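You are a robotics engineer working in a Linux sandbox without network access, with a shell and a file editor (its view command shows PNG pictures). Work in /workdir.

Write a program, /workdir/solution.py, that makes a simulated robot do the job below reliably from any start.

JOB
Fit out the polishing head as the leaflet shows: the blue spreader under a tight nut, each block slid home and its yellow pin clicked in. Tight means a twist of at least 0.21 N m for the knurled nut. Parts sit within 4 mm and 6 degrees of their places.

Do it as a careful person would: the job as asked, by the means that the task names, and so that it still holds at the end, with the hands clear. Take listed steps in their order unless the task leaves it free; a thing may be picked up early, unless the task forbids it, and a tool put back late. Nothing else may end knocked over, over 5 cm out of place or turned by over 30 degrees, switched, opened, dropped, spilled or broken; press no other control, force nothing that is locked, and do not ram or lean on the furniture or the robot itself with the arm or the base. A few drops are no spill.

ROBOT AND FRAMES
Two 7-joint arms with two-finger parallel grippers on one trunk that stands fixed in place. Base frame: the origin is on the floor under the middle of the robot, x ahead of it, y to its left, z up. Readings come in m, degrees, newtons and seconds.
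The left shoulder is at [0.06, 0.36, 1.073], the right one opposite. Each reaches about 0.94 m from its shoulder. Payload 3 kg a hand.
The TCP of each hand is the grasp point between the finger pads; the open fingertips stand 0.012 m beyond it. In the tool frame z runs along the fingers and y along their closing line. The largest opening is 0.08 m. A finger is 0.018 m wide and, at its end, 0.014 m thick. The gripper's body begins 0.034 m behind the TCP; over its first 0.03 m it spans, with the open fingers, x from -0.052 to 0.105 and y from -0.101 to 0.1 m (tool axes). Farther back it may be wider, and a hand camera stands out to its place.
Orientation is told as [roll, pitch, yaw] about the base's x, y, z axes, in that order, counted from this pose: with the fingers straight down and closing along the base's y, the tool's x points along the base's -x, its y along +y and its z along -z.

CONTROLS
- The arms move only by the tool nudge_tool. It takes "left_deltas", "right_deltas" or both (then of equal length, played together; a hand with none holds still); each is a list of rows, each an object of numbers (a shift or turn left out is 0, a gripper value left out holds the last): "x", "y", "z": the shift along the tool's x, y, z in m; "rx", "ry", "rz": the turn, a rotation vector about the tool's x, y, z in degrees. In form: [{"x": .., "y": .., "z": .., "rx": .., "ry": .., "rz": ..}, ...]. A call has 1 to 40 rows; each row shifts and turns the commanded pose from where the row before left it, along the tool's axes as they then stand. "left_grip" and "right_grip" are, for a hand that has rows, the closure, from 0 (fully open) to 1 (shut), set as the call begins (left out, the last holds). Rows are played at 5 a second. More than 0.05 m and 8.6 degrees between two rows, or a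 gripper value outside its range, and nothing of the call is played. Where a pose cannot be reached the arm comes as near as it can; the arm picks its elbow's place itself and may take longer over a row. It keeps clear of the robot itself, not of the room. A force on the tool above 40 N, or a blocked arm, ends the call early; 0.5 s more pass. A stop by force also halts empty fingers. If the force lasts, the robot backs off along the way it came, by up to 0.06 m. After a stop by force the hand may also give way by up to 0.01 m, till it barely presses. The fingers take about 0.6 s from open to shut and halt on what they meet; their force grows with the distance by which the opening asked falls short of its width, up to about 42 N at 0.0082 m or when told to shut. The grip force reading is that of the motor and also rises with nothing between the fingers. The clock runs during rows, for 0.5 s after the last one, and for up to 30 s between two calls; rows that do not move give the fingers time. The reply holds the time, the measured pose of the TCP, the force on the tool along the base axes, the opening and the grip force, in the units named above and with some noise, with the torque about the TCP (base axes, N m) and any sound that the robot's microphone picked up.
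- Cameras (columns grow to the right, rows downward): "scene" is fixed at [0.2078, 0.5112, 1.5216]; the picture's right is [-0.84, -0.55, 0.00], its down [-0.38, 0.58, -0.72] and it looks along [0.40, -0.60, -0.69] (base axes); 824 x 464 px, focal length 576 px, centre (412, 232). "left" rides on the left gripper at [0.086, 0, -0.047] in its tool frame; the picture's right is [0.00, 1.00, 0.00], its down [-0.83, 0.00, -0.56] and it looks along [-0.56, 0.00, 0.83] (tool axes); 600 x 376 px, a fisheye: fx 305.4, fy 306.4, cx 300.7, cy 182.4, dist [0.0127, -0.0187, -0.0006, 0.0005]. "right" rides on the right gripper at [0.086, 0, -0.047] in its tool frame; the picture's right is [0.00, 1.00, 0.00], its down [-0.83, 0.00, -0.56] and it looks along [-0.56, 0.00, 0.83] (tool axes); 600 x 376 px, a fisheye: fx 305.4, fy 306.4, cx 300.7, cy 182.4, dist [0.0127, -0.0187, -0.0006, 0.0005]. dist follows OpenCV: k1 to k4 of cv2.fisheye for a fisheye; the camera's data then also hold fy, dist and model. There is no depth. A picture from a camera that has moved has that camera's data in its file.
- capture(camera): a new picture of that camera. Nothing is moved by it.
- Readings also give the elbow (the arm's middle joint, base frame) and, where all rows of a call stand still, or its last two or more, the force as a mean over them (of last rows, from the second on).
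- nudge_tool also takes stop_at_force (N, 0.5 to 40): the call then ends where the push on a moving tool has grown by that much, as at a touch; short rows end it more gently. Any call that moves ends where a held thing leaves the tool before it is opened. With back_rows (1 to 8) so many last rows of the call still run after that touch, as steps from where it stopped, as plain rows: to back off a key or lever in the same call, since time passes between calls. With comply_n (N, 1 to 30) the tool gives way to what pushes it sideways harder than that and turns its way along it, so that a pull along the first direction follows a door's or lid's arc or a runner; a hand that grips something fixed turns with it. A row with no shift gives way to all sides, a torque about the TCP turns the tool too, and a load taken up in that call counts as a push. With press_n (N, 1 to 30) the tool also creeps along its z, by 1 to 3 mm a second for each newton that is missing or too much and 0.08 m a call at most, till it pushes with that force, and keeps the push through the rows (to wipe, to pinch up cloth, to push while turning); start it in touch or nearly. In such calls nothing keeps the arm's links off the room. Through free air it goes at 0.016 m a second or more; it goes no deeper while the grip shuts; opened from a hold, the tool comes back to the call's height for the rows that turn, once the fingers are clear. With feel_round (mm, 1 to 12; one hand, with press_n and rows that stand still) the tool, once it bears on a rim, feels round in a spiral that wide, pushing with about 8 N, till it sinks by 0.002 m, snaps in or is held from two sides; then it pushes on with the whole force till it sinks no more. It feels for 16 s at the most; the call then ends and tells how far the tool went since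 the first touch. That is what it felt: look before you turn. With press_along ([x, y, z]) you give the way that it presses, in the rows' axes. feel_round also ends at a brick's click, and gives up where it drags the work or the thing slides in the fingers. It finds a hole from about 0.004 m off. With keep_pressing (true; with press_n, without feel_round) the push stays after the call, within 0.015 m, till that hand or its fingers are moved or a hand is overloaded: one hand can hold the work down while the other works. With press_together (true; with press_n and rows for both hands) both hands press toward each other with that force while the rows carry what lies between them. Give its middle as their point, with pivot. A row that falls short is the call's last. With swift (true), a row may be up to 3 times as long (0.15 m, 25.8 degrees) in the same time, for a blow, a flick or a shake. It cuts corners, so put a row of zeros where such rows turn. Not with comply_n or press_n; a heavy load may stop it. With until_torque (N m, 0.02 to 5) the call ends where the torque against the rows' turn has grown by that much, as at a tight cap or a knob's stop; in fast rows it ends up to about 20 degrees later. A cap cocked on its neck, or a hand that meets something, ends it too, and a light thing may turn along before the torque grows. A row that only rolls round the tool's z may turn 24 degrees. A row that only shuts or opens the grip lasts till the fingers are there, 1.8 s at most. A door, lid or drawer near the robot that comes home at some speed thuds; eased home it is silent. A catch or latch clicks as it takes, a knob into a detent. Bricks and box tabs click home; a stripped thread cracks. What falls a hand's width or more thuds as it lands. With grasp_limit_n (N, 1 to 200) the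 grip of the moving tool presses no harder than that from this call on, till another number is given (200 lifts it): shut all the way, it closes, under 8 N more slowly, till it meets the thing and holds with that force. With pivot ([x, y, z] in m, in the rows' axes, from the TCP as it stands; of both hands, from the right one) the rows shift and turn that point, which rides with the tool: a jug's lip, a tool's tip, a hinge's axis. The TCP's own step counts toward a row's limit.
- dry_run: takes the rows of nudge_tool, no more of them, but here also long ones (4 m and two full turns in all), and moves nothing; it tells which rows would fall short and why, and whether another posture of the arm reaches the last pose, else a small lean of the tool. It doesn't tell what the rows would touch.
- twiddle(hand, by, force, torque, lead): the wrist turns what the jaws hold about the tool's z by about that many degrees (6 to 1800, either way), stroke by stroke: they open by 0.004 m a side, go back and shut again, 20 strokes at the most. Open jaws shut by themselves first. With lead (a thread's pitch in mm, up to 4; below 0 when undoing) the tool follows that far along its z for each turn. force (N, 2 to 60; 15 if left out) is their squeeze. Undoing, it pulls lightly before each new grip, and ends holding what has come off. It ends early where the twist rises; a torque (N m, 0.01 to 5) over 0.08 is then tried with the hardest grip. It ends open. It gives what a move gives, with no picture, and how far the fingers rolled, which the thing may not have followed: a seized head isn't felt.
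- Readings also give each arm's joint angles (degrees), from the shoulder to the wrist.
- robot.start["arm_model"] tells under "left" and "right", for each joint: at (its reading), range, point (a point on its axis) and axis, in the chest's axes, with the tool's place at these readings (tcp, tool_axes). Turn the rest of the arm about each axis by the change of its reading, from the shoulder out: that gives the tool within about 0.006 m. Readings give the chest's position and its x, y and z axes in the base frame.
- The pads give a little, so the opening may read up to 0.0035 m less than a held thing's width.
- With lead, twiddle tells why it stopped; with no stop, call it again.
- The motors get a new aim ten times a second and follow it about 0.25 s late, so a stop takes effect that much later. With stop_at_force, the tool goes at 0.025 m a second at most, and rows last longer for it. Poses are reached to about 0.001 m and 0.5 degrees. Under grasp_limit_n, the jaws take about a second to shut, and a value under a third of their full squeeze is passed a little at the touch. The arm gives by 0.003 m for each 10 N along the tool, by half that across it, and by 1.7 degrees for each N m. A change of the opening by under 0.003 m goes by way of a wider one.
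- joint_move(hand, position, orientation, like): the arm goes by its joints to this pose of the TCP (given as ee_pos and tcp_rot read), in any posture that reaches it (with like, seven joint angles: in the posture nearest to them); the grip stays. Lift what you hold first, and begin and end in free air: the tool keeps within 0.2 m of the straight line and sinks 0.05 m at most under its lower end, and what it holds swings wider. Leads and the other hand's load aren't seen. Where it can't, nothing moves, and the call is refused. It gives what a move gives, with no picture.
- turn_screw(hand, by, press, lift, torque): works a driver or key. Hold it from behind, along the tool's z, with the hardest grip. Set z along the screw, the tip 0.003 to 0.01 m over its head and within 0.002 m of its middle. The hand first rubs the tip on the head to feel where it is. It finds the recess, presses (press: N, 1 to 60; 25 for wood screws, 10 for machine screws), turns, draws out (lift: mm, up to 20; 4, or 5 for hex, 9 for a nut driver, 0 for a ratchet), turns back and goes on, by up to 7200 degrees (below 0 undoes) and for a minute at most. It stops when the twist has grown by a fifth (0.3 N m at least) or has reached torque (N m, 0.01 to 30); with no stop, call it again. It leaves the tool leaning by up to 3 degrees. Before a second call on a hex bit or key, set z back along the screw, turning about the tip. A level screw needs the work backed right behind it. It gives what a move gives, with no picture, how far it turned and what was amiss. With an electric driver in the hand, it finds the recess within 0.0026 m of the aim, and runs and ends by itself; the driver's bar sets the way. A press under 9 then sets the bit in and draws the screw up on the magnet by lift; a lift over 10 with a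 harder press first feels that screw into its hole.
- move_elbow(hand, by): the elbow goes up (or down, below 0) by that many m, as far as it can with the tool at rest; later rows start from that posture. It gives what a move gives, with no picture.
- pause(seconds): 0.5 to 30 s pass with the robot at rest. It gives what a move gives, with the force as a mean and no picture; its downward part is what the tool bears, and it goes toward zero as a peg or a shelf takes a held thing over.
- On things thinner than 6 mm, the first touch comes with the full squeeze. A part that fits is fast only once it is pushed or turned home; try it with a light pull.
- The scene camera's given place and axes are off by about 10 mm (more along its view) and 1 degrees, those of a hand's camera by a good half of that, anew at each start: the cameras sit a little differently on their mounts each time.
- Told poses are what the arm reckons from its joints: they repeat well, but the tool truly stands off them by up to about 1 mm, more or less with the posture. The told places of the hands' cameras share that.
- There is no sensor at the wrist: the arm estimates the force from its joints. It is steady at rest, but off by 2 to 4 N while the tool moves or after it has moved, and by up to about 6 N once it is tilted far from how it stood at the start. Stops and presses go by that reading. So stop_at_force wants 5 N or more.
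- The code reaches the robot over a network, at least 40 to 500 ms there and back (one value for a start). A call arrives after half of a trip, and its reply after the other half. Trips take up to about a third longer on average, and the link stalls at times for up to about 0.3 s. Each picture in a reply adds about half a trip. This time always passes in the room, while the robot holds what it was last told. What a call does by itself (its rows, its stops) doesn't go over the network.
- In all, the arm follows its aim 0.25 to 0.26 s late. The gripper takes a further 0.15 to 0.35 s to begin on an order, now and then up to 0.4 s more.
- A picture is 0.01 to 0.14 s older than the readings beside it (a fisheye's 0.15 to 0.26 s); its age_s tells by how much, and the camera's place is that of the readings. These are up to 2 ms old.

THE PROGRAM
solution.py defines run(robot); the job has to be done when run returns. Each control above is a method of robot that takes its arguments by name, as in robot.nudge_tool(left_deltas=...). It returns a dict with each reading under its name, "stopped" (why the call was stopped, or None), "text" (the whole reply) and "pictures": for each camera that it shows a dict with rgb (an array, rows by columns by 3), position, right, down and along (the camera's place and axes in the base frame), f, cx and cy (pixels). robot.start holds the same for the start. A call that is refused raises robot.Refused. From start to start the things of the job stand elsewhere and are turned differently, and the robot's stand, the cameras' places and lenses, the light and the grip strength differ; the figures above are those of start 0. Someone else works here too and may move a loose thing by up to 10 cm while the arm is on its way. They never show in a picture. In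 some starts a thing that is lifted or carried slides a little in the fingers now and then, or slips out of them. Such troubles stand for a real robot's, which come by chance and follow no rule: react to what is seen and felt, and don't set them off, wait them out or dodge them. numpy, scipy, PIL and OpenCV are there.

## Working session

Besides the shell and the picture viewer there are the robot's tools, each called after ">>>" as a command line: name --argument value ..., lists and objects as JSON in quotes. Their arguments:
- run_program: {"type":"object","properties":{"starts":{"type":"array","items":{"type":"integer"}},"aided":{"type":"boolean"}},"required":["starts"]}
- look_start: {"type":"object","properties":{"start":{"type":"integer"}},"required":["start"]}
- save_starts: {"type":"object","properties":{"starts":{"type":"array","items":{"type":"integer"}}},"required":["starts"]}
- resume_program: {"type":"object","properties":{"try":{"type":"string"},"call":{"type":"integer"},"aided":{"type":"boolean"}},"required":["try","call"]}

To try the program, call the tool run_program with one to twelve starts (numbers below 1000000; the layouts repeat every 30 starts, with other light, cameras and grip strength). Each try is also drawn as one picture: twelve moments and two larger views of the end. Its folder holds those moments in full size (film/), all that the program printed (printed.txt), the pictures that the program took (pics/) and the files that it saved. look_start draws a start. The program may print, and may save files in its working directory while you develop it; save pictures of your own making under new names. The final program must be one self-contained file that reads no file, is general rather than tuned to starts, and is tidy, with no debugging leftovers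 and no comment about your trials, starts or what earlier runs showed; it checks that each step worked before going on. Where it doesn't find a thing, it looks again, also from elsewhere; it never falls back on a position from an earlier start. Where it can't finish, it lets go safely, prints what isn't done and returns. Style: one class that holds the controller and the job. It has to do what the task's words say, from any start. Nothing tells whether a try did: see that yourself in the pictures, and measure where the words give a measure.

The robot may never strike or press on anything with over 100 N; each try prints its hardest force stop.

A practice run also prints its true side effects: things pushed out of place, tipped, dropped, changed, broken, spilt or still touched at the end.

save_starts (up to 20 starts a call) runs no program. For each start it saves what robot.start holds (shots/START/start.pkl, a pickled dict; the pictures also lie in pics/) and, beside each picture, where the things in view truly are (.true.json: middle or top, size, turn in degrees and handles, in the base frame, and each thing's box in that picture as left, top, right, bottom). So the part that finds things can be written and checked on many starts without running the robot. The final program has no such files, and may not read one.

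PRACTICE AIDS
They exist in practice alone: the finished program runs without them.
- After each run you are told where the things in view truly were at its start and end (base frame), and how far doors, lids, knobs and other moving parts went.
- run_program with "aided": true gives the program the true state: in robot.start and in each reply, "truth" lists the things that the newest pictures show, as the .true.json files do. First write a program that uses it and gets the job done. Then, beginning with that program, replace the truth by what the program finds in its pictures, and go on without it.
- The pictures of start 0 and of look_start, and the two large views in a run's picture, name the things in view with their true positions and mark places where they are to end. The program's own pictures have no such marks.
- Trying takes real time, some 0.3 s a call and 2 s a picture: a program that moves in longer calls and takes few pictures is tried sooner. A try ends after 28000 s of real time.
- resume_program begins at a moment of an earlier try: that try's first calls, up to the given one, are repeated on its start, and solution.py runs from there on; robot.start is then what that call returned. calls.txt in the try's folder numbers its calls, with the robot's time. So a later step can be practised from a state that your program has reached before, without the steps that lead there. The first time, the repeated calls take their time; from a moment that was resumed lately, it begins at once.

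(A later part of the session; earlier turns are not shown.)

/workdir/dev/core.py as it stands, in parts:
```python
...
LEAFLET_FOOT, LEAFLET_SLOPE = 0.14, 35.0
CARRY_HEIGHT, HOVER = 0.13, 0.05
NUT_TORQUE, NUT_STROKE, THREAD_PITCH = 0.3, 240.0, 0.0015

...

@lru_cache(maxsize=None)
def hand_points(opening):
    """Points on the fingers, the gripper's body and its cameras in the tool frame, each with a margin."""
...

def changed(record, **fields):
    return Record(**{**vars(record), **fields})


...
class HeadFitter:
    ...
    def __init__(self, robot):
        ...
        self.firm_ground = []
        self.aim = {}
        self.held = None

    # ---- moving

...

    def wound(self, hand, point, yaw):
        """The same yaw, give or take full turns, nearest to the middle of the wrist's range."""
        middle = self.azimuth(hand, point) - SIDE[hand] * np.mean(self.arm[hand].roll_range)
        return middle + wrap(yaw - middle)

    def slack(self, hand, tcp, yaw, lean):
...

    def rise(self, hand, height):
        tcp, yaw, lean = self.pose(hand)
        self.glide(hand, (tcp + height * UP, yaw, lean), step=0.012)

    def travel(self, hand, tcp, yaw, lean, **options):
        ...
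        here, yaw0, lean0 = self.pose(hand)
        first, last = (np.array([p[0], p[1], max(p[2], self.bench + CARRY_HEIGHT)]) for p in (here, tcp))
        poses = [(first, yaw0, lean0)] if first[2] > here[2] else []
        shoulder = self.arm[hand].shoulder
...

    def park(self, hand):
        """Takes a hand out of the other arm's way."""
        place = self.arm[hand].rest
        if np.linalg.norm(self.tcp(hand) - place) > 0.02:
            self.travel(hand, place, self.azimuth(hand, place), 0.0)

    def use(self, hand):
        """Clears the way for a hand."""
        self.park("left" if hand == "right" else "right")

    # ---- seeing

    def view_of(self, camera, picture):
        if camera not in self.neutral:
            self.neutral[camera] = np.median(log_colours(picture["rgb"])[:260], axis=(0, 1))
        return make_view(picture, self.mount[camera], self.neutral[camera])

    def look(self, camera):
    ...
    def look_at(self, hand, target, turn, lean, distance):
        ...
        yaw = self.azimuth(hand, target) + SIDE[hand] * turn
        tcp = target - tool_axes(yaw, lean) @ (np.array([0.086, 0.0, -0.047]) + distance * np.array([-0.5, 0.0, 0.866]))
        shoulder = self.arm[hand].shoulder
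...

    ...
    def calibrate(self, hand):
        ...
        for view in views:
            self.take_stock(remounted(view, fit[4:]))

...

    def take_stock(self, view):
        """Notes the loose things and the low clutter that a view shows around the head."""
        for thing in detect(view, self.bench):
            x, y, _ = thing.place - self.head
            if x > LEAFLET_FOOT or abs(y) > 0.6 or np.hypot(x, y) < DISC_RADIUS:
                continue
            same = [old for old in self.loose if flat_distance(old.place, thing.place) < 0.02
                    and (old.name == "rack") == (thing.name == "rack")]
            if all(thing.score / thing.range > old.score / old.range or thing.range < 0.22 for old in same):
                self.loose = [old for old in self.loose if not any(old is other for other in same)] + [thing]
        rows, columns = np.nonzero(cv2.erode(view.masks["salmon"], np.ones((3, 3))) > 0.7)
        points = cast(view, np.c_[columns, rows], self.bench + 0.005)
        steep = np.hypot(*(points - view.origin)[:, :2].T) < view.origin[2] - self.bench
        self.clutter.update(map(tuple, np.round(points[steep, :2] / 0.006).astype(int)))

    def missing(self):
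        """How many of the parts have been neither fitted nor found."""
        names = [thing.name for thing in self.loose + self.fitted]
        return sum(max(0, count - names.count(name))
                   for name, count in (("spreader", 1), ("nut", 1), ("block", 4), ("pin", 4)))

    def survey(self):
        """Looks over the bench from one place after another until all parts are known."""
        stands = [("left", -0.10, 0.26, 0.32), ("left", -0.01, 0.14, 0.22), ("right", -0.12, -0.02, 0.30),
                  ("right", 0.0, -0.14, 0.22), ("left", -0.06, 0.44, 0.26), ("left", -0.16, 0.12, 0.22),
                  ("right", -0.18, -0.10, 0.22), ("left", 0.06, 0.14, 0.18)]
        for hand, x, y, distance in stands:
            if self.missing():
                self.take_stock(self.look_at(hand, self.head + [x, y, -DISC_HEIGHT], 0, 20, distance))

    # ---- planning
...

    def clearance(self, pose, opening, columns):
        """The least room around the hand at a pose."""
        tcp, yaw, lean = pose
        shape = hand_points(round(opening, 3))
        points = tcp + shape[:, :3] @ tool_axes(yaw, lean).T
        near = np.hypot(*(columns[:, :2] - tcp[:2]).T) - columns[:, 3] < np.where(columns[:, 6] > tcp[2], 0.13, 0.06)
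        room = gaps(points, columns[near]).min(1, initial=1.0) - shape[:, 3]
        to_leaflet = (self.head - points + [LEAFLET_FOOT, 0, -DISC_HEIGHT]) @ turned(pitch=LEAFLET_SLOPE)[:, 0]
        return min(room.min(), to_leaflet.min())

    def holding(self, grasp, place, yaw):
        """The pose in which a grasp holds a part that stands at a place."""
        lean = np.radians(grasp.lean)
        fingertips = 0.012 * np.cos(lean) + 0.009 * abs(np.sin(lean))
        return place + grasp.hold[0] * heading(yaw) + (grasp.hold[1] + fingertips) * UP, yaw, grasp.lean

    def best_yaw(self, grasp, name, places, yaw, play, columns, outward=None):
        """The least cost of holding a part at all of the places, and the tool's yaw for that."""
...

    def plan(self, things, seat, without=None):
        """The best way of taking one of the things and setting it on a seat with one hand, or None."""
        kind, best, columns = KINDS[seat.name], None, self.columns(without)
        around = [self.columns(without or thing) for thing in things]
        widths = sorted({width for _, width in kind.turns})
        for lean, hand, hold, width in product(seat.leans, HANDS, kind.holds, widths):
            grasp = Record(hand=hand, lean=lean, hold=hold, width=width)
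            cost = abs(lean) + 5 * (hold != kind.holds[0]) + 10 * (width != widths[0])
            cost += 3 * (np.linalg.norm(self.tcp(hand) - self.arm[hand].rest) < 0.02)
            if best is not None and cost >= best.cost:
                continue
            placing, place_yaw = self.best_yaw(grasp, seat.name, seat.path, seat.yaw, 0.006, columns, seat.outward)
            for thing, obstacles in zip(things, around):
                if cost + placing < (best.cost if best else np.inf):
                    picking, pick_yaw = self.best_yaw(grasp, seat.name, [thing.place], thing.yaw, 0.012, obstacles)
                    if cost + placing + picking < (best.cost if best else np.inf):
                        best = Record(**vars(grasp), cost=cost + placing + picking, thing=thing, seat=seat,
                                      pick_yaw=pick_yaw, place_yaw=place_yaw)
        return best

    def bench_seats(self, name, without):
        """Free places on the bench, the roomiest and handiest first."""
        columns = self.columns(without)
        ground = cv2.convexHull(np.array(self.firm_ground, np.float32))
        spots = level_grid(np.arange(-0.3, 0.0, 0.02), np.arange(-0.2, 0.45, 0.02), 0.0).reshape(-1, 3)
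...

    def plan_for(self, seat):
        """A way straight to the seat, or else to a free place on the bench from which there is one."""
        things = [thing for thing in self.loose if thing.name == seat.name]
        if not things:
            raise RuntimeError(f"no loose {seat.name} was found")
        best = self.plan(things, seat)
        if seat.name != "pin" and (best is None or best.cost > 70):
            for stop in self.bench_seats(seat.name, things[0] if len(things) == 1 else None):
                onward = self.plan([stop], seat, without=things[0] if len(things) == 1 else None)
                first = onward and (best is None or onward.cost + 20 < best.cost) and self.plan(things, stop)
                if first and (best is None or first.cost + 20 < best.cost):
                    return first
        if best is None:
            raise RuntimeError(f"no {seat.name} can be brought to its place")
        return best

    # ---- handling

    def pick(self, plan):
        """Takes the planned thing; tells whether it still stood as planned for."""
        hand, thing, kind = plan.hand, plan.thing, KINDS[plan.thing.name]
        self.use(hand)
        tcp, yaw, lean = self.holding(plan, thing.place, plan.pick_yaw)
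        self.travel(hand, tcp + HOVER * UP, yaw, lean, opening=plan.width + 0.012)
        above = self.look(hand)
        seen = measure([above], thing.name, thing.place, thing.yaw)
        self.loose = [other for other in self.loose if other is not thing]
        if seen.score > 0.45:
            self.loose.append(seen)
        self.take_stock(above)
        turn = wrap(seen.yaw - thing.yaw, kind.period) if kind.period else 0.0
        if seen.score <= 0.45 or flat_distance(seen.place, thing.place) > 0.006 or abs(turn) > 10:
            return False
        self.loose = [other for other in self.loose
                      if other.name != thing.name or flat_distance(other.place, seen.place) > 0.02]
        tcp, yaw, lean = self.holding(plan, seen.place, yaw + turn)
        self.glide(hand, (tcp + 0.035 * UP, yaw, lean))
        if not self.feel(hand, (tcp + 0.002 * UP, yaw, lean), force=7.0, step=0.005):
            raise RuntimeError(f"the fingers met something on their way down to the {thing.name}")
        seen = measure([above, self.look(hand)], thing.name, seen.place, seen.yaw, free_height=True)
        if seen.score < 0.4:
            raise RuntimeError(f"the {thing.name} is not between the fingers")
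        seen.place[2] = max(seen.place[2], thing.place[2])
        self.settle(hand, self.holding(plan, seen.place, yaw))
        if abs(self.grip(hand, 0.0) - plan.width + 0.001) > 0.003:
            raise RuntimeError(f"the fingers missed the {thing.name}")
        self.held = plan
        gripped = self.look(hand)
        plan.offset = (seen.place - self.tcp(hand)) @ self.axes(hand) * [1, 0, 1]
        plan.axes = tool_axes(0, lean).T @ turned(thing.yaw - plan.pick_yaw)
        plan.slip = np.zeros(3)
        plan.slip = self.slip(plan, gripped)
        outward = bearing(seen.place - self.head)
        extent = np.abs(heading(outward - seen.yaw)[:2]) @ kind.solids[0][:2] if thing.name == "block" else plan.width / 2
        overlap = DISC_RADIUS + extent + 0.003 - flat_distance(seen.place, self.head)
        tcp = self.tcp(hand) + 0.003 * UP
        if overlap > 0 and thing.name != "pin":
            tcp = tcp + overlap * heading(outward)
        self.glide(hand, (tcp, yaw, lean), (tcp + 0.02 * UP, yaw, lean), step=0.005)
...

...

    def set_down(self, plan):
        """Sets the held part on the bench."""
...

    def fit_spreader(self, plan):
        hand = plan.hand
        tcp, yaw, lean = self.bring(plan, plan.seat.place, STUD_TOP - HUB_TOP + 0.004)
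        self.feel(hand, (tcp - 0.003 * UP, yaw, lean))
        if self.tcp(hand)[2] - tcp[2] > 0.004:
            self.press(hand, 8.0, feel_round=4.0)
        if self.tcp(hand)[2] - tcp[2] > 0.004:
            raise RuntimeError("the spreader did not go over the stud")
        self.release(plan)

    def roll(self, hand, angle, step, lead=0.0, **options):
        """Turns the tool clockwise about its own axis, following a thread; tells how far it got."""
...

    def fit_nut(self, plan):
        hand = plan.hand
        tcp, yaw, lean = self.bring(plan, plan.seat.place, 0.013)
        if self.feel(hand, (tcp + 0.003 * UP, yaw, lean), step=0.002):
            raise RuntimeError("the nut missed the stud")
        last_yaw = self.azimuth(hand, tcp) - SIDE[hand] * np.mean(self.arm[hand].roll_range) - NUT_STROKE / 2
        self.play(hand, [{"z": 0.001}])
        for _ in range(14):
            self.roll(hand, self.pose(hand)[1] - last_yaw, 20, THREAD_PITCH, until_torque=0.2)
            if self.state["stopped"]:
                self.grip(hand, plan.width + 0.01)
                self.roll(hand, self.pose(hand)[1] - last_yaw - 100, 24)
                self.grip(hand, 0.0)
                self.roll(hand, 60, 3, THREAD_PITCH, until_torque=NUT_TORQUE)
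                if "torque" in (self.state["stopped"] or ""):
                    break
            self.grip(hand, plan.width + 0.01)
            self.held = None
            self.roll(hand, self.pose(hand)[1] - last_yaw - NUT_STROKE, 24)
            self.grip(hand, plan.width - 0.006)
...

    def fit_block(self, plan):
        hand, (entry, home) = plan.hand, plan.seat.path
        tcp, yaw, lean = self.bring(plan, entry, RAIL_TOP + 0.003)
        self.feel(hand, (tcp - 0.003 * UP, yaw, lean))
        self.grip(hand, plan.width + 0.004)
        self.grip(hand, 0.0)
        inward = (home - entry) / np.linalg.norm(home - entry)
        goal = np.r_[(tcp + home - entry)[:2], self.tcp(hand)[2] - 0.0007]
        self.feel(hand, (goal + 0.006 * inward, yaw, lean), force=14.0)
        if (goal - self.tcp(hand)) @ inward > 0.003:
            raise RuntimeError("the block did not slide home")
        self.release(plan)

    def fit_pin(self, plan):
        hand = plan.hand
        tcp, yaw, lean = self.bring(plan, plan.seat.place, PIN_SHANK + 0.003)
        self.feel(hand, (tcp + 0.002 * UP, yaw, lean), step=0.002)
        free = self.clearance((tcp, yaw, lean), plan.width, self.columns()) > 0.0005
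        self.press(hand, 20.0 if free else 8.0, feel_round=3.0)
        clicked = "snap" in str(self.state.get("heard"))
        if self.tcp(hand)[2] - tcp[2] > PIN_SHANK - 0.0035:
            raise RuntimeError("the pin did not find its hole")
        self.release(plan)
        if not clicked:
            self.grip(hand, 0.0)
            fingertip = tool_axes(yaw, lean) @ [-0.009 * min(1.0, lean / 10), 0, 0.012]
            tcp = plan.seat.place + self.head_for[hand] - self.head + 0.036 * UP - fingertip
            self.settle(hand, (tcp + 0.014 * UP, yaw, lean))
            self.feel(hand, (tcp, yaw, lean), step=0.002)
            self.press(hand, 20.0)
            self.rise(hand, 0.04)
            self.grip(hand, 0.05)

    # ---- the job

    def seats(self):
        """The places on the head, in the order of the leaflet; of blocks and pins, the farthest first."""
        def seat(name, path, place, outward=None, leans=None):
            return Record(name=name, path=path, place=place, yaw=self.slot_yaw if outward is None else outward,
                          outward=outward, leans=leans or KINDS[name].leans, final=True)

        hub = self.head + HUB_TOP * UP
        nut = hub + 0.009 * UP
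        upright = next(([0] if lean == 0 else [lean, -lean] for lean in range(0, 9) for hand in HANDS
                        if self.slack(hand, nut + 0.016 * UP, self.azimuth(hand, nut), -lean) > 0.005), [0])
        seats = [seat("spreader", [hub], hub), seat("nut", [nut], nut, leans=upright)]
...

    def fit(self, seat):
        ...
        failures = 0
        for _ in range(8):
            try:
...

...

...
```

```bash
cd /workdir/dev; cat > e2.py <<'E'
from ed import *
load('part1.py')
func('sinking','''
def sag(view, thing):
    """How far below its place a view shows a thing that can only have slid straight down."""
    depths = np.arange(-0.003, 0.0141, 0.001)
    scores = np.array([likeness(view, KINDS[thing.name], thing.place - depth * UP, attitude(thing)) for depth in depths])
    return float(np.average(depths, weights=np.maximum(scores - 0.85 * scores.max(), 0) + 1e-9))
''')
rep('''@lru_cache(maxsize=None)
def hand_points''','''def fingertip_depth(lean):
    """How far the lowest edge of the fingers lies under the TCP."""
    return 0.012 * np.cos(np.radians(lean)) + 0.009 * abs(np.sin(np.radians(lean)))


@lru_cache(maxsize=None)
def hand_points''')
rep('''def changed(record''','''def grasps(thing, leans=None):
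    """The ways of holding a thing: the tool's lean and the TCP's place against the thing when it is upright."""
    kind = KINDS[thing.name]
    widths = sorted({width for _, width in kind.turns})
    if thing.tilt:
        for lean, way in product(range(-25, 50, 5), (1, -1)):
            shift = way * (widths[0] / 2 - fingertip_depth(lean) - 0.0015)
            yield Record(lean=lean - way * thing.tilt, shift=shift, height=0.027, width=widths[0], cost=40 + abs(lean))
        return
    for lean, (rank, (shift, height)), width in product(leans or kind.leans, enumerate(kind.holds), widths):
        yield Record(lean=lean, shift=shift, height=height + fingertip_depth(lean), width=width,
                     cost=abs(lean) + 5 * min(rank, 2) + 10 * (width != widths[0]))


def holding(grasp, spot, yaw):
    """The pose in which a grasp holds a part that is at a spot."""
    tilt = -np.sign(grasp.lean) * spot.tilt
    return spot.place + turned(yaw, tilt) @ [grasp.shift, 0.0, grasp.height], yaw, grasp.lean + tilt


def raised(pose, height):
    return pose[0] + height * UP, pose[1], pose[2]


def changed(record''')
rep('CARRY_HEIGHT, HOVER = 0.13, 0.05','CARRY_HEIGHT, HOVER = 0.118, 0.05\nCAMERA = np.array([0.086, 0.0, -0.047])')
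rep('NUT_TORQUE, NUT_STROKE, THREAD_PITCH = 0.3, 240.0, 0.0015','NUT_TORQUE, NUT_STROKE, THREAD_PITCH, THREAD_LENGTH = 0.28, 240.0, 0.0015, 0.008')
save()

load('part2.py')
rep('''        self.aim = {}
        self.held = None
''','''        self.aim = {}
        self.held = None
        self.failed = []
''')
rep('''    def wound(self, hand, point, yaw):
        """The same yaw, give or take full turns, nearest to the middle of the wrist's range."""
        middle = self.azimuth(hand, point) - SIDE[hand] * np.mean(self.arm[hand].roll_range)
        return middle + wrap(yaw - middle)
''','''    def middle_yaw(self, hand, point):
        """The yaw at a point that leaves the wrist as much room to turn one way as the other."""
        return self.azimuth(hand, point) - SIDE[hand] * np.mean(self.arm[hand].roll_range)
''')
method('rise','''
    def rise(self, hand, height):
        self.glide(hand, raised(self.pose(hand), height), step=0.012)
''')
rep('''        first, last = (np.array([p[0], p[1], max(p[2], self.bench + CARRY_HEIGHT)]) for p in (here, tcp))
''','''        depth = max(-(hand_points(0.08)[:, :3] @ tool_axes(0, tilt)[2]).min() for tilt in (lean0, lean))
        first, last = (np.array([p[0], p[1], max(p[2], self.bench + CARRY_HEIGHT + depth)]) for p in (here, tcp))
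''')
method('park','''
    def park(self, hand):
        """Takes a hand out of the other arm's way, into a posture with the elbow up."""
        place = self.arm[hand].rest
        if np.linalg.norm(self.tcp(hand) - place) < 0.02:
            return
        yaw = self.azimuth(hand, place)
        tcp, way, lean = self.pose(hand)
        if tcp[2] < self.bench + 0.2:
            inward = 0.03 * heading(bearing(self.arm[hand].shoulder - tcp)) * (self.slack(hand, tcp, way, lean) < 0.05)
            self.travel(hand, np.r_[(tcp + inward)[:2], self.bench + 0.2], way, lean)
        try:
            self.state = self.robot.joint_move(hand=hand, position=place.tolist(), orientation=[0.0, 0.0, yaw],
                                               like=[SIDE[hand] * yaw, -25.0, 0.0, 148.0, 0.0, 58.0, 0.0])
        except self.robot.Refused:
            self.travel(hand, place, yaw, 0.0)
''')
method('view_of','')
method('look','''
    def look(self, hand):
        """A picture from a hand's camera, taken once the arm has come to rest."""
        self.state = self.robot.pause(seconds=0.5)
        picture = self.robot.capture(camera=hand)["pictures"][hand]
        if hand not in self.neutral:
            self.neutral[hand] = np.median(log_colours(picture["rgb"])[:260], axis=(0, 1))
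        return make_view(picture, self.mount[hand], self.neutral[hand])

    def among(self, view, thing=None):
        """The view with all that may hide a thing in it."""
        return changed(view, blockers=self.columns(self.others(thing) if thing else self.fitted))
''')
rep("(np.array([0.086, 0.0, -0.047]) + distance * np.array([-0.5, 0.0, 0.866]))","(CAMERA + distance * np.array([-0.5, 0.0, 0.866]))")
method('take_stock','''
    def take_stock(self, view):
        """Notes the loose things and the low clutter that a view shows around the head."""
        for old in list(self.loose):
            sight = self.among(view, old)
            if (np.linalg.norm(old.place - view.origin) < 0.3 and exposure(sight, old) > 0.95
                    and old.place[2] < self.tcp_level(view) and measure([sight], old).score < 0.3):
                self.forget(old)
        for thing in detect(self.among(view), self.bench):
            x, y, _ = thing.place - self.head
            if x > LEAFLET_FOOT or abs(y) > 0.6 or np.hypot(x, y) < DISC_RADIUS:
                continue
            same = [old for old in self.loose if flat_distance(old.place, thing.place) < 0.02
                    and (old.name == "rack") == (thing.name == "rack")]
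            if all(thing.score / thing.range > old.score / old.range or thing.range < 0.22 for old in same):
                self.forget(*same)
                self.loose.append(thing)
        rows, columns = np.nonzero(cv2.erode(view.masks["salmon"], np.ones((3, 3))) > 0.7)
        points = cast(view, np.c_[columns, rows], self.bench + 0.005)
        steep = np.hypot(*(points - view.origin)[:, :2].T) < view.origin[2] - self.bench
        self.clutter.update(map(tuple, np.round(points[steep, :2] / 0.006).astype(int)))

    def forget(self, *things):
        self.loose = [old for old in self.loose if not any(old is thing for thing in things)]

    def others(self, thing):
        """All things but the one, and but for any that was noted at its place."""
        return [other for other in self.loose + self.fitted
                if other.name != thing.name or flat_distance(other.place, thing.place) > 0.012]
'''.replace('''
                    and old.place[2] < self.tcp_level(view) and measure''','''
                    and measure'''))
method('columns','''
    def columns(self, things, clutter=()):
        """The head, some things and the clutter, as upright columns."""
        x, y, z = self.head
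        rows = [(x, y, 0, DISC_RADIUS, DISC_RADIUS, DISC_RADIUS, z), (x, y, 0, 0.005, 0.005, 0.005, z + STUD_TOP),
                (x, y, self.slot_yaw, HUB_HALF, HUB_HALF, 0, z + HUB_TOP)]
        for yaw, side in product(self.slot_yaw + 90.0 * np.arange(4), (-0.5, 0.5)):
            middle = self.head + turned(yaw) @ [(RAIL_START + RAIL_END) / 2, side * (RAIL_INNER + RAIL_OUTER), 0]
            rows.append((*middle[:2], yaw, (RAIL_END - RAIL_START) / 2, (RAIL_OUTER - RAIL_INNER) / 2, 0, z + RAIL_TOP))
        for thing in things:
            rows += columns_of(thing)
        rows += [(0.006 * i, 0.006 * j, 0, 0.004, 0.004, 0.004, self.bench + 0.01) for i, j in clutter]
        return np.array(rows)
''')
method('clearance','''
    def clearance(self, pose, opening, columns):
        """The least room around the hand at a pose."""
        tcp, yaw, lean = pose
        shape = hand_points(round(opening, 3))
        points = tcp + shape[:, :3] @ tool_axes(yaw, lean).T
        if (points[:, 2] - 2 * shape[:, 3]).min() < self.bench:
            return -1.0
        reach = np.where(columns[:, 6] > points[shape[:, 3] > 0, 2].min() - 0.01, 0.13, 0.06)
        near = np.hypot(*(columns[:, :2] - tcp[:2]).T) - columns[:, 3] < reach
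        room = gaps(points, columns[near]).min(1, initial=1.0) - shape[:, 3]
        to_leaflet = (self.head - points + [LEAFLET_FOOT, 0, -DISC_HEIGHT]) @ turned(pitch=LEAFLET_SLOPE)[:, 0]
        return min(room.min(), to_leaflet.min())
''')
method('holding','''
    def hidden(self, pose, thing, columns):
        """The share of a thing that the hand's camera cannot see at a pose."""
        tcp, yaw, lean = pose
        return 1 - in_sight(tcp + tool_axes(yaw, lean) @ CAMERA, hull_of(thing), columns).mean()
''')
method('best_yaw','''
    def best_yaw(self, hand, grasp, spot, columns):
        """The least cost of holding a part at a spot, which is a thing or a seat, and the tool's yaw for that."""
        best, is_seat = (np.inf, None), hasattr(spot, "entry")
        if flat_distance(spot.place, self.arm["left" if hand == "right" else "right"].rest) < 0.27:
            return best
        middle, favourite = self.middle_yaw(hand, spot.place), self.azimuth(hand, spot.place)
        if is_seat and spot.final and spot.name == "nut":
            favourite = middle + NUT_STROKE / 2
        stops = [changed(spot, place=place) for place in (spot.entry if is_seat else [spot.place])]
        turns = [(180 * (grasp.lean > 0), grasp.width)] if spot.tilt else KINDS[spot.name].turns
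        for turn, width in turns:
            yaw = middle + wrap(spot.yaw + turn - middle)
            poses = [holding(grasp, stop, yaw) for stop in stops]
            slack = min(self.slack(hand, *pose) for pose in poses)
            if width != grasp.width or slack < 0.004:
                continue
            cost = 40 * (1 - ramp(slack, 0, 0.035)) ** 2 + 0.02 * abs(yaw - favourite)
            cost += 30 * sum(tried == hand and flat_distance(place, spot.place) < 0.01 and abs(way - yaw) < 25
                             for tried, place, way in self.failed)
            if is_seat and spot.final:
                cost += 3 + 3 * np.cos(np.radians(turn)) * (spot.name in ("block", "pin"))
            if cost >= best[0]:
                continue
            room = min(self.clearance(pose, width + (0.006 if is_seat else 0.012), columns) for pose in poses)
            if room > (-0.002 if is_seat and spot.final and spot.name == "pin" else 0.0):
                cost += 40 * (1 - min(room / 0.006, 1.0)) ** 2
                if not is_seat and cost < best[0]:
                    cost += 30 * self.hidden(raised(poses[0], HOVER), spot, columns) ** 2
                best = min(best, (cost, yaw), key=lambda pair: pair[0])
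        return best
''')
method('plan','''
    def plan(self, things, seat, without=None):
        """The best way of taking one of the things and setting it on a seat with one hand, or None."""
        best, least, placings = None, np.inf, {}
        present = self.others(without) if without else self.loose + self.fitted
        at_seat = self.columns(present, self.clutter)
        for thing in things:
            at_thing = self.columns(self.others(without or thing), self.clutter)
            for grasp, hand in product(grasps(thing, seat.leans), HANDS):
                cost = grasp.cost + 3 * (np.linalg.norm(self.tcp(hand) - self.arm[hand].rest) < 0.02)
                if cost >= least or seat.leans and grasp.shift:
                    continue
                key = (hand, *vars(grasp).values())
                if key not in placings:
                    placings[key] = self.best_yaw(hand, grasp, seat, at_seat)
                placing, place_yaw = placings[key]
                if cost + placing < least:
                    picking, pick_yaw = self.best_yaw(hand, grasp, thing, at_thing)
                    if cost + placing + picking < least:
                        least = cost + placing + picking
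                        best = changed(grasp, hand=hand, cost=least, thing=thing, seat=seat,
                                       pick_yaw=pick_yaw, place_yaw=place_yaw)
        return best
''')
method('bench_seats','''
    def bench_seats(self, thing):
        """Free places on the bench for a thing to stand or lie as it does, the roomiest and handiest first."""
        columns = self.columns(self.others(thing), self.clutter)
        ground = cv2.convexHull(np.array(self.firm_ground, np.float32))
        spots = level_grid(np.arange(-0.3, 0.0, 0.02), np.arange(-0.2, 0.45, 0.02), 0.0).reshape(-1, 3)
        spots = np.array([p for p in spots + self.head - DISC_HEIGHT * UP
                          if cv2.pointPolygonTest(ground, (float(p[0]), float(p[1])), True) > -0.005])
        room = gaps(spots, columns).min(1) - np.hypot(*columns_of(thing)[0][3:5])
        order = np.argsort(0.1 * np.hypot(spots[:, 0] - 0.55, spots[:, 1]) - np.minimum(room, 0.035 + 0.04 * bool(thing.tilt)))
        yaws = range(0, 360, 45) if thing.tilt else range(0, 180, 45) if thing.name == "block" else [0]
        seats = []
        for i, yaw in product(order[room[order] > 0.005][:12], yaws):
            middle = turned(yaw, thing.tilt)[:, 2] * [1, 1, 0] * KINDS[thing.name].solids[-1][3] / 2
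            place = spots[i] - middle + (thing.place[2] - hull_of(thing)[:, 2].min()) * bool(thing.tilt) * UP
            seats.append(Record(name=thing.name, place=place, yaw=yaw, tilt=thing.tilt, entry=[place], leans=None,
                                final=False))
        return seats
''')
method('plan_for','''
    def plan_for(self, seat):
        """A way straight to the seat, or else to a free place on the bench from which there is one."""
        things = [thing for thing in self.loose if thing.name == seat.name]
        if not things:
            raise RuntimeError(f"no loose {seat.name} was found")
        best = self.plan(things, seat)
        for thing in things:
            if (best is None or best.cost > 70 + 80 * bool(thing.tilt)) and (thing.name != "pin" or thing.tilt):
                limit = best.cost - 20 if best else np.inf
                for stop in self.bench_seats(thing):
                    onward = self.plan([Record(name=stop.name, place=stop.place, yaw=stop.yaw, tilt=stop.tilt)],
                                       seat, without=thing)
                    first = onward and onward.cost < limit and self.plan([thing], stop)
                    if first and first.cost < limit:
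                        return first
        if best is None:
            raise RuntimeError(f"no {seat.name} can be brought to its place")
        return best
''')
method('pick','''
    def pick(self, plan):
        """Takes the planned thing; tells whether it was still as planned for."""
        hand, thing, opening = plan.hand, plan.thing, plan.width + 0.012
        self.use(hand)
        pose = holding(plan, thing, plan.pick_yaw)
        hover = HOVER if self.hidden(raised(pose, HOVER), thing, self.columns(self.others(thing))) < 0.5 else 0.12
        self.travel(hand, *raised(pose, hover), opening=opening)
        above = self.among(self.look(hand), thing)
        seen = measure([above], thing)
        self.forget(thing)
        if seen.score > 0.45:
            self.loose.append(seen)
        self.take_stock(above)
        period = 360.0 if thing.tilt else KINDS[thing.name].period
        turn = wrap(seen.yaw - thing.yaw, period) if period else 0.0
        if seen.score <= 0.45 or flat_distance(seen.place, thing.place) > 0.008 or abs(turn) > 15:
            return False
        pose = holding(plan, seen, plan.pick_yaw + turn)
        if self.clearance(pose, opening, self.columns(self.others(seen))) < -0.001:
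            return False
        self.glide(hand, raised(pose, 0.035))
        if not self.feel(hand, raised(pose, 0.002), force=7.0, step=0.005):
            raise RuntimeError(f"the fingers met something on their way down to the {thing.name}")
        near = self.among(self.look(hand), seen)
        if exposure(near, seen) > 0.6:
            closer = measure([above, near], seen, free_height=True)
            if closer.score < 0.3:
                raise RuntimeError(f"the {thing.name} is not between the fingers")
            if thing.name != "pin":
                seen = changed(closer, place=np.r_[closer.place[:2], max(closer.place[2], seen.place[2])])
        self.settle(hand, holding(plan, seen, pose[1]))
        if abs(self.grip(hand, 0.0) - plan.width + 0.001) > 0.003:
            raise RuntimeError(f"the fingers missed the {thing.name}")
        self.loose = [other for other in self.others(seen) if not hasattr(other, "entry")]
        self.held, plan.thing, plan.pick_yaw = plan, seen, pose[1]
        gripped = self.look(hand)
        plan.offset = (seen.place - self.tcp(hand)) @ self.axes(hand) * [1, 0, 1]
        plan.sag = sag(gripped, self.held_part(plan, seen, plan.pick_yaw))
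        self.lift(plan)
        return True

    def lift(self, plan):
        """Lifts the held part, first drawing it out from under the rim of the disc."""
        thing, (tcp, yaw, lean) = plan.thing, self.pose(plan.hand)
        column = np.array(columns_of(thing)[0])
        outward = heading(bearing(column[:3] - self.head))
        extent = np.abs(outward @ turned(thing.yaw))[:2] @ (column[3:5] - column[5]) + column[5]
        overlap = DISC_RADIUS + extent + 0.003 - flat_distance(column, self.head)
        tcp = tcp + 0.003 * UP
        if overlap > 0 and thing.place[2] < self.head[2] - 0.01 and (thing.name != "pin" or thing.tilt):
            tcp = tcp + overlap * outward
        self.glide(plan.hand, (tcp, yaw, lean), (tcp + 0.02 * UP, yaw, lean), step=0.005)
''')
method('held_at','''
    def held_part(self, plan, spot, yaw):
        """The part in the hand, while the tool is turned as it would be to hold it at a spot with that yaw."""
        place = self.tcp(plan.hand) + self.axes(plan.hand) @ plan.offset
        return Record(name=spot.name, place=place, tilt=spot.tilt, yaw=plan.thing.yaw + yaw - plan.pick_yaw)
''')
method('slip','')
method('bring','''
    def bring(self, plan, spot, yaw, height):
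        """Carries the held part to a height over a spot; gives the pose that would set it there."""
        hand = plan.hand
        pose = holding(plan, spot, yaw)
        self.travel(hand, *raised(pose, height + 0.012))
        view = self.look(hand)
        if abs(self.state[hand + "_grip_width"] - plan.width + 0.001) > 0.004:
            raise RuntimeError(f"the {spot.name} has left the fingers")
        slid = sag(view, self.held_part(plan, spot, yaw)) - plan.sag
        if slid > 0.004:
            plan.offset = plan.offset - slid * UP @ self.axes(hand)
        tcp = spot.place - tool_axes(*pose[1:]) @ plan.offset
        if flat_distance(spot.place, self.head) < DISC_RADIUS:
            tcp += self.head_error(hand, view, spot.place)
        self.settle(hand, raised((tcp, *pose[1:]), height))
        return tcp, *pose[1:]
''')
method('set_down','''
    def set_down(self, plan, spot, yaw):
        """Sets the held part on the bench, or a pin back into its rack."""
        hand, racked = plan.hand, spot.name == "pin" and not spot.tilt
        pose = self.bring(plan, spot, yaw, 0.016)
        self.feel(hand, raised(pose, -0.003))
        if racked and self.tcp(hand)[2] - pose[0][2] > 0.006:
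            self.press(hand, 8.0, feel_round=5.0)
        self.release(plan)
        self.take_stock(self.look(hand))
''')
method('fit_spreader','''
    def fit_spreader(self, plan):
        hand = plan.hand
        pose = self.bring(plan, plan.seat, plan.place_yaw, STUD_TOP - HUB_TOP + 0.004)
        self.feel(hand, raised(pose, -0.003))
        if self.tcp(hand)[2] - pose[0][2] > 0.012:
            self.press(hand, 8.0, feel_round=4.0)
        if self.tcp(hand)[2] - pose[0][2] > 0.012:
            raise RuntimeError("the spreader did not go over the stud")
        self.release(plan)
''')
method('roll','''
    def roll(self, hand, angle, step, lead=0.0, shift=np.zeros(3), **options):
        """Turns the tool clockwise about its own axis, following a thread; tells how far it got."""
        before, count = self.pose(hand)[1], int(max(1, np.ceil(abs(angle) / step)))
        rows = [dict(zip("xyz", map(float, shift @ self.axes(hand))))] if shift.any() else []
        self.play(hand, rows + [{"rz": angle / count, "z": lead * angle / 360 / count}] * count, **options)
        return before - self.pose(hand)[1]

    def regrip_nut(self, plan, tcp, yaw, opening):
        """Opens the fingers, turns back to a yaw and takes the nut again."""
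        hand = plan.hand
        self.grip(hand, plan.width + 0.01)
        self.held = None
        self.roll(hand, self.pose(hand)[1] - yaw, 24, shift=tcp - self.tcp(hand))
        if abs(self.grip(hand, opening) - plan.width + 0.001) > 0.004:
            raise RuntimeError("the nut is not on the stud")

    def tighten(self, plan, tcp, yaw):
        """Turns the nut slowly with the hardest grip; tells whether it withstood the torque twice running."""
        for angle in (60.0, 24.0):
            self.regrip_nut(plan, tcp, yaw, 0.0)
            self.roll(plan.hand, angle, 3, THREAD_PITCH, until_torque=NUT_TORQUE)
            if "torque" not in (self.state["stopped"] or ""):
                return False
            self.roll(plan.hand, 12.0, 3)
        return True
''')
method('fit_nut','''
    def fit_nut(self, plan):
        hand = plan.hand
        pose = self.bring(plan, plan.seat, plan.place_yaw, THREAD_LENGTH + 0.005)
        if self.feel(hand, raised(pose, 0.003), step=0.002):
            raise RuntimeError("the nut missed the stud")
        self.play(hand, [{"z": 0.001}])
        tcp = np.r_[pose[0][:2], plan.seat.place[2] + 0.019]
        middle, wound = self.middle_yaw(hand, tcp), 0.0
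        for _ in range(16):
            stroke = self.pose(hand)[1] - middle + NUT_STROKE / 2
            wound += self.roll(hand, stroke, 20, THREAD_PITCH, until_torque=0.3)
            nearly_home = wound * THREAD_PITCH / 360 > 0.85 * THREAD_LENGTH
            if (self.state["stopped"] or nearly_home) and self.tighten(plan, tcp, middle + 30):
                self.release(plan)
                return
            self.regrip_nut(plan, tcp, middle + NUT_STROKE / 2, plan.width - 0.006)
        raise RuntimeError("the nut did not come tight")
''')
method('fit_block','''
    def fit_block(self, plan):
        hand, (entry, home) = plan.hand, plan.seat.entry
        tcp, yaw, lean = self.bring(plan, changed(plan.seat, place=entry), plan.place_yaw, RAIL_TOP + 0.003)
        self.feel(hand, (tcp - 0.003 * UP, yaw, lean))
        inward = (home - entry) / np.linalg.norm(home - entry)
        for force in (14.0, 20.0, 26.0):
            self.grip(hand, plan.width + 0.004)
            self.grip(hand, 0.0)
            goal = np.r_[(tcp + home - entry)[:2], self.tcp(hand)[2] - 0.0007]
            self.feel(hand, (goal + 0.006 * inward, yaw, lean), force=force)
            if (goal - self.tcp(hand)) @ inward < 0.003:
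                self.release(plan)
                return
            self.feel(hand, (self.tcp(hand) - 0.004 * inward, yaw, lean), force=20.0)
        self.feel(hand, (goal + entry - home, yaw, lean), force=30.0)
        raise RuntimeError("the block did not slide home")
''')
method('fit_pin','''
    def fit_pin(self, plan):
        hand = plan.hand
        tcp, yaw, lean = self.bring(plan, plan.seat, plan.place_yaw, PIN_SHANK + 0.004)
        free = self.clearance((tcp, yaw, lean), plan.width, self.columns(self.fitted)) > 0.0005
        for shift in (0.0, 0.004, -0.004):
            pose = (tcp + shift * heading(yaw), yaw, lean)
            if shift:
                self.rise(hand, 0.005)
                self.glide(hand, raised(pose, self.tcp(hand)[2] - tcp[2]))
            self.feel(hand, raised(pose, 0.002), step=0.002)
            touch = self.tcp(hand)[2]
            self.press(hand, 20.0 if free else 8.0, feel_round=3.0)
            clicked = "snap" in str(self.state.get("heard"))
            if clicked or self.tcp(hand)[2] < max(touch - 0.004, tcp[2] + PIN_SHANK - 0.004):
                self.release(plan)
                if not clicked:
                    self.press_pin(hand, plan.seat, yaw, lean)
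                return
        raise RuntimeError("the pin did not find its hole")

    def press_pin(self, hand, seat, yaw, lean):
        """Presses a pin that stands in its hole home with the shut fingertips."""
        self.grip(hand, 0.0)
        fingertip = tool_axes(yaw, lean) @ [-0.009 * np.clip(lean / 10, -1, 1), 0, 0.012]
        pose = (seat.place + self.head_for[hand] - self.head + 0.036 * UP - fingertip, yaw, lean)
        self.settle(hand, raised(pose, 0.014))
        self.feel(hand, pose, step=0.002)
        self.press(hand, 20.0)
        self.rise(hand, 0.04)
        self.grip(hand, 0.05)
''')
rep('''        def seat(name, path, place, outward=None, leans=None):
            return Record(name=name, path=path, place=place, yaw=self.slot_yaw if outward is None else outward,
                          outward=outward, leans=leans or KINDS[name].leans, final=True)
''','''        def seat(name, entry, place, yaw=self.slot_yaw, leans=None):
            return Record(name=name, place=place, yaw=yaw, tilt=0.0, entry=entry, leans=leans, final=True)
''')
method('recover','''
    def recover(self, plan):
        """Puts back what is still held and takes the hand up."""
        hand = plan.hand
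        self.failed.append((hand, plan.seat.place, plan.place_yaw) if flat_distance(self.tcp(hand), plan.seat.place) < 0.05
                           else (hand, plan.thing.place, plan.pick_yaw))
        try:
            if self.held and abs(self.state[hand + "_grip_width"] - plan.width) < 0.006:
                self.rise(hand, 0.02)
                self.set_down(plan, plan.thing, plan.pick_yaw)
        except (RuntimeError, self.robot.Refused) as trouble:
            print("Trouble:", trouble)
        self.held = None
        self.grip(hand, min(0.08, self.state[hand + "_grip_width"] + 0.008))
        self.move(hand, raised(self.pose(hand), max(0.0, self.bench + 0.14 - self.tcp(hand)[2])), step=0.012)
''')
method('fit','''
    def fit(self, seat):
        """Fits a part on a seat, starting afresh after any trouble."""
        fitters = {"spreader": self.fit_spreader, "nut": self.fit_nut, "block": self.fit_block, "pin": self.fit_pin}
        for _ in range(10):
            self.survey()
            plan = self.plan_for(seat)
            try:
                if not self.pick(plan):
                    continue
                if not plan.seat.final:
                    self.set_down(plan, plan.seat, plan.place_yaw)
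                    continue
                fitters[seat.name](plan)
                self.check(plan.hand, seat)
                self.fitted.append(seat)
                return
            except (RuntimeError, self.robot.Refused) as trouble:
                print("Trouble:", trouble)
                self.recover(plan)
        raise RuntimeError(f"the {seat.name} could not be fitted")
''')
method('check','''
    def check(self, hand, seat):
        view = self.among(self.look(hand), seat)
        place = seat.place + self.head_error(hand, view, seat.place)
        seen = measure([view], changed(seat, place=place))
        return seen, place, exposure(view, seen)
''')
save()
E
python3 e2.py; cat part1.py part2.py > core.py; python3 -c "import core"; cat t18.py
```

```text
import pickle,lib,time,sys
from core import *
NAME={'water spreader':'spreader','knurled nut':'nut','abrasive block':'block','locking pin':'pin','pin rack':'rack'}
H=pickle.load(open('heads.pkl','rb'))
for i in eval(sys.argv[1]):
    class R: start=lib.start(i)
    f=HeadFitter(R); f.head=np.array([*H[i][:2],0.764]); f.slot_yaw=45.; f.state=dict(f.state)
    for t in lib.truth(i):
        if t['name'] in NAME and not any(flat_distance(t['centre'],o.place)<0.003 for o in f.loose):
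            f.loose.append(Record(name=NAME[t['name']],place=np.r_[t['centre'][:2],t['foot_top_z'][0]],yaw=t['yaw'],score=1,range=.2))
    pins=[t for t in f.loose if t.name=='pin']
    if not any(t.name=='rack' for t in f.loose): f.loose.append(Record(name='rack',place=np.mean([p.place for p in pins],0)-0.009*UP,yaw=pins[0].yaw))
    for a in range(15):
        for b in range(15): f.clutter.add((int((f.head[0]+0.008)/.006)+(a if b<2 else 0),int((f.head[1]+0.155)/.006)+3*b*(b>1)))
    f.firm_ground=[t.place[:2] for t in f.loose]+[f.head[:2]]
    out=[]; t0=time.time()
    for seat in f.seats():
        try:
            for _ in range(3):
                p=f.plan_for(seat); f.loose=[t for t in f.loose if t is not p.thing]
                for h in HANDS: f.state[h+'_ee_pos']=f.head if h==p.hand else f.arm[h].rest
                pose=f.holding(p,p.seat.path[0],p.place_yaw)
                s=f"{seat.name[0]}{p.hand[0].upper()}{p.lean if p.lean else ''}"+('L' if p.width==.042 else '')+('h' if p.hold!=KINDS[seat.name].holds[0] else '')+(f'd{wrap(p.place_yaw-seat.yaw,180):.0f}' if seat.name=='pin' and abs(wrap(p.place_yaw-seat.yaw,180))>1 else '')+(f'({p.cost:.0f},s{1000*f.slack(p.hand,*pose):.0f})' if p.cost>45 else '')
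                if p.seat.final: out.append(s); f.fitted.append(seat); break
                out.append(s+'>'); f.loose.append(Record(name=seat.name,place=p.seat.place,yaw=p.seat.yaw))
        except RuntimeError as e:
            out.append(f'**{seat.name}**')
            if len(sys.argv)>2:
                kind=KINDS[seat.name]
                for label,places,yaw,wo,play in [('seat',seat.path,seat.yaw,None,.006)]+[(str(t.place[:2]),[t.place],t.yaw,t,.012) for t in f.loose if t.name==seat.name]:
                    cols=f.columns(wo); res=[]
                    for hand,lean,hold,(turn,w) in product(HANDS,seat.leans if wo is None else kind.leans,kind.holds,kind.turns):
                        g=Record(hand=hand,lean=lean,hold=hold); way=f.wound(hand,places[0],yaw+turn); P=[f.holding(g,p,way) for p in places]
                        sl=min(f.slack(hand,*p) for p in P)
                        if sl>-0.01: res.append((round(1000*min(f.clearance(p,w+play,cols) for p in P),1),round(1000*sl),hand[0],lean,round(way),w))
                    res.sort(key=lambda r:-min(r[0],r[1]-4)); print('   ',i,seat.name,label,res[:3])
            if seat.name=='block' or 1: f.fitted.append(seat); f.loose=[t for t in f.loose if t is not next((t for t in f.loose if t.name==seat.name),None)]
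    print(i,' '.join(out),f'{time.time()-t0:.0f}s',flush=True)
```

```bash
cd /workdir/dev; cat > t18.py <<'E'
import pickle,lib,time,sys
from core import *
NAME={'water spreader':'spreader','knurled nut':'nut','abrasive block':'block','locking pin':'pin','pin rack':'rack'}
H=pickle.load(open('heads.pkl','rb'))
def world(i):
    class R: start=lib.start(i)
    f=HeadFitter(R); f.head=np.array([*H[i][:2],0.764]); f.slot_yaw=45.; f.state=dict(f.state)
    for t in lib.truth(i):
        if t['name'] in NAME and not any(flat_distance(t['centre'],o.place)<0.003 for o in f.loose):
            f.loose.append(Record(name=NAME[t['name']],place=np.r_[t['centre'][:2],t['foot_top_z'][0]],yaw=t['yaw'],tilt=0.,score=1,range=.2))
    pins=[t for t in f.loose if t.name=='pin']
    if not any(t.name=='rack' for t in f.loose): f.loose.append(Record(name='rack',place=np.mean([p.place for p in pins],0)-0.009*UP,yaw=pins[0].yaw,tilt=0.))
    for a in range(15):
        for b in range(15): f.clutter.add((int((f.head[0]+0.008)/.006)+(a if b<2 else 0),int((f.head[1]+0.155)/.006)+3*b*(b>1)))
    f.firm_ground=[t.place[:2] for t in f.loose]+[f.head[:2]]
    return f
def show(f,p):
    pose=holding(p,changed(p.seat,place=p.seat.entry[0]),p.place_yaw); seat=p.seat
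    return f"{seat.name[0]}{p.hand[0].upper()}{int(p.lean) if p.lean else ''}"+('L' if p.width==.042 else '')+('x' if p.shift else '')+('h' if p.height-fingertip_depth(p.lean)>KINDS[seat.name].holds[0][1]+.001 else '')+(f'd{wrap(p.place_yaw-seat.yaw,180):.0f}' if seat.name=='pin' and abs(wrap(p.place_yaw-seat.yaw,180))>6 else '')+(f'({p.cost:.0f},s{1000*f.slack(p.hand,*pose):.0f})' if p.cost>55 else '')
def do(f,seat,out):
    for _ in range(3):
        p=f.plan_for(seat); f.forget(p.thing)
        for h in HANDS: f.state[h+'_ee_pos']=f.head if h==p.hand else f.arm[h].rest
        s=show(f,p)
        if p.seat.final: out.append(s); f.fitted.append(seat); return
        out.append(s+'>'); f.loose.append(Record(name=seat.name,place=p.seat.place,yaw=p.seat.yaw,tilt=p.seat.tilt))
    out.append('LOOP')
if __name__=='__main__':
  for i in eval(sys.argv[1]):
    f=world(i); out=[]; t0=time.time()
    for seat in f.seats():
        try: do(f,seat,out)
        except RuntimeError as e:
            out.append(f'**{seat.name}**')
            f.fitted.append(seat); f.forget(next((t for t in f.loose if t.name==seat.name),None))
    print(i,' '.join(out),f'{time.time()-t0:.0f}s',flush=True)
E
(python3 t18.py "range(0,30,2)" > a.txt 2>&1 & python3 t18.py "range(1,30,2)" > b.txt 2>&1; wait); cat a.txt b.txt | sort -n
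```

```text
0 sRh nR bR10 bR bR bL30L(67,s22) pR5 pR pR pR 0s
1 sL> sRh nL> nR bR30 bR25 bR15 bL> bR pR30h pR20 pR pR 1s
2 sLh nLh bL bR bL bL pL pR pR pR 0s
3 sRh nRh bR15 bR15 bR bR20 pR15 pR10 pR pR 1s
4 sR5h nL> nRh bR35h(67,s9) bR20L bR10 bL25L(56,s39) pR35h(77,s12) pR15hd20(106,s9) pRxd10 pRxd-10 3s
5 sR15h nRh bR35h(68,s9) bR20L(56,s21) bL10 bL25L pR35h(77,s12) pR25hd10(60,s19) pR pR 1s
6 sRh nR bR bR bR bR pR pR pR pR 0s
7 sRh nRh bR5 bR bR bR5 pR pR pR pR 0s
8 sRh nR bR bR bR bR pR pR pR pR 0s
9 sRh **nut** bR30 bR20 bR bL> bR pR30h(55,s21) pR20 pR pR 3s
10 sLh nL5> nL bL bR bR bL pL pR pR pR 0s
11 sL> sRh nR bR25 bR20 bR bR15L pR25h pR15 pR pR 1s
12 sRh nL bL15L bR20 bL bL pL20xd-10 pR10 pL pL 1s
13 sL20h nL> nR3h(61,s6) bL35L(72,s21) bR30L(63,s28) bL bL15L pL40hd-20(130,s9) pR30hd10(88,s7) pL pR 12s
14 sRh nR bR bR bL bR15 pR pR pR5 pR5 0s
15 sRx(56,s314) nR bR bR bR5 bR10Lh pL pR10 pR25x pR30h 1s
16 sRh **nut** bR15 bR15 bRh bR25 pR20 pR10 pR pR 4s
17 sR5x nR bR bR bR bL pL pR5 pR5 pR5 1s
18 sLh nLh bR5 bR bL bL pR5 pR pR pR 0s
19 sL> sR20h nR bR30 bR20 bR bL> bR pR30h pR20 pR pR 1s
20 sR10h nL> nR3h bL35L(73,s21) bR30L(64,s28) bL bL15L pL40hd-20(130,s9) pR30hd10(87,s7) pL pR 12s
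21 sR5h nL> nRh bR30 bR25 bRh bR20(62,s53) pR30h pR20 pR pR 1s
22 sRh nL bL bRh bL bLL pR5 pR5 pR5 pR5 1s
23 sL> sR5h nL> nRh bR35h(69,s9) bR20L bL10 bL20L(55,s28) pR35h(77,s12) pR25hd10(60,s19) pR pR 1s
24 sRh nRh bR bR bR bR pR pRh pRh pRxd-10 2s
25 sR15h nRh bR25 bR20 bL15 bL> bR pR30h pR20 pR pR5 2s
26 sL> sRh nL35x(152,s64)> nRh bR30 bR25 bR10 bR10 pR30h pR20 pR pR 3s
27 sRh nL> nR bR30 bR25 bL15 bR25L(60,s66) pR30h(55,s21) pR20 pR pR 1s
28 sR5x> sRh nRh bR bR bR bR5 pR pR pR pR5 1s
29 sL15x(56,s23) nL> nR3h bL35L(73,s21) bR30L(63,s28) bL bL15L pL40hd-20(130,s9) pR30hd10(87,s7) pL pR 12s
```

```bash
cd /workdir/dev; cat > e3.py <<'E'
from ed import *
load('part2.py')
rep('''        if (points[:, 2] - 2 * shape[:, 3]).min() < self.bench:
            return -1.0
        reach = np.where(columns[:, 6] > points[shape[:, 3] > 0, 2].min() - 0.01, 0.13, 0.06)
        near = np.hypot(*(columns[:, :2] - tcp[:2]).T) - columns[:, 3] < reach
        room = gaps(points, columns[near]).min(1, initial=1.0) - shape[:, 3]
''','''        points[:, 2] -= shape[:, 3]
        if points[:, 2].min() < self.bench:
            return -1.0
        reach = np.where(columns[:, 6] > points[shape[:, 3] > 0, 2].min() - 0.01, 0.13, 0.06)
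        near = np.hypot(*(columns[:, :2] - tcp[:2]).T) - columns[:, 3] < reach
        # Heights are known much better than places, so room underneath counts four times.
        room = gaps(points * [1, 1, 4], columns[near] * [1, 1, 1, 1, 1, 1, 4]).min(1, initial=1.0) - shape[:, 3]
''')
save()
load('part1.py')
rep("cost=abs(lean) + 5 * min(rank, 2) + 10","cost=abs(lean) + 8 * min(rank, 2) + 10")
save()
E
python3 e3.py; cat part1.py part2.py > core.py; cat > t28.py <<'E'
from t18 import *
for i in eval(sys.argv[1]):
    f=world(i); t=[t for t in f.loose if t.name=='nut'][0]
    print(i,'nut rel head',np.round(t.place-f.head,3),'r',flat_distance(t.place,f.head))
    cols=f.columns(f.others(t),f.clutter); res=[]
    for g,hand,(turn,w) in product(grasps(t),HANDS,KINDS['nut'].turns):
        m=f.middle_yaw(hand,t.place); yaw=m+wrap(turn-m); P=holding(g,t,yaw); sl=f.slack(hand,*P)
        if sl>-0.01: res.append((round(1000*f.clearance(P,w+.012,cols),1),round(1000*sl),hand[0],g.lean,g.shift,round(g.height,3),round(yaw)))
    res.sort(key=lambda r:-min(r[0],r[1]-4)); print('   ',res[:5])
E
python3 t28.py "[9,16,26]"; python3 - <<'E'
import lib,cv2
ims=[cv2.resize(lib.start(i)['pictures']['scene']['rgb'][60:330,200:680],None,fx=1.3,fy=1.3) for i in (9,16,26)]
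lib.sheet(ims,3,'/workdir/v/a.png',[9,16,26])
E
```

```text
9 nut rel head [ 0.034  0.126 -0.044] r 0.13050670480860357
    [(np.float64(3.9), 4, 'l', 35, 0.006, np.float64(0.019), 105), (np.float64(-1.9), 2, 'l', 35, 0.0, np.float64(0.024), 105), (np.float64(-1.9), 1, 'l', 35, 0.0, np.float64(0.019), 105), (np.float64(4.3), -1, 'l', 30, 0.006, np.float64(0.019), 105), (np.float64(-1.5), -3, 'l', 30, 0.0, np.float64(0.024), 105)]
16 nut rel head [ 0.067  0.1   -0.044] r 0.1203702621082134
    [(np.float64(-6.8), -1, 'r', 15, 0.0, np.float64(0.023), 225), (np.float64(-6.9), -2, 'r', 15, 0.0, np.float64(0.018), 225), (np.float64(-7.2), 9, 'r', 20, 0.0, np.float64(0.023), 225), (np.float64(-7.5), -2, 'r', 15, -0.006, np.float64(0.018), 210), (np.float64(-9.7), 3, 'r', 15, 0.006, np.float64(0.018), 225)]
26 nut rel head [ 0.03   0.123 -0.044] r 0.12660568707605513
    [(np.float64(0.9), 7, 'l', 35, 0.006, np.float64(0.019), 105), (np.float64(1.3), 2, 'l', 30, 0.006, np.float64(0.019), 105), (np.float64(-4.5), 0, 'l', 30, 0.0, np.float64(0.024), 105), (np.float64(-4.5), -1, 'l', 30, 0.0, np.float64(0.019), 105), (np.float64(-5.0), 3, 'l', 35, 0.0, np.float64(0.019), 105)]
```

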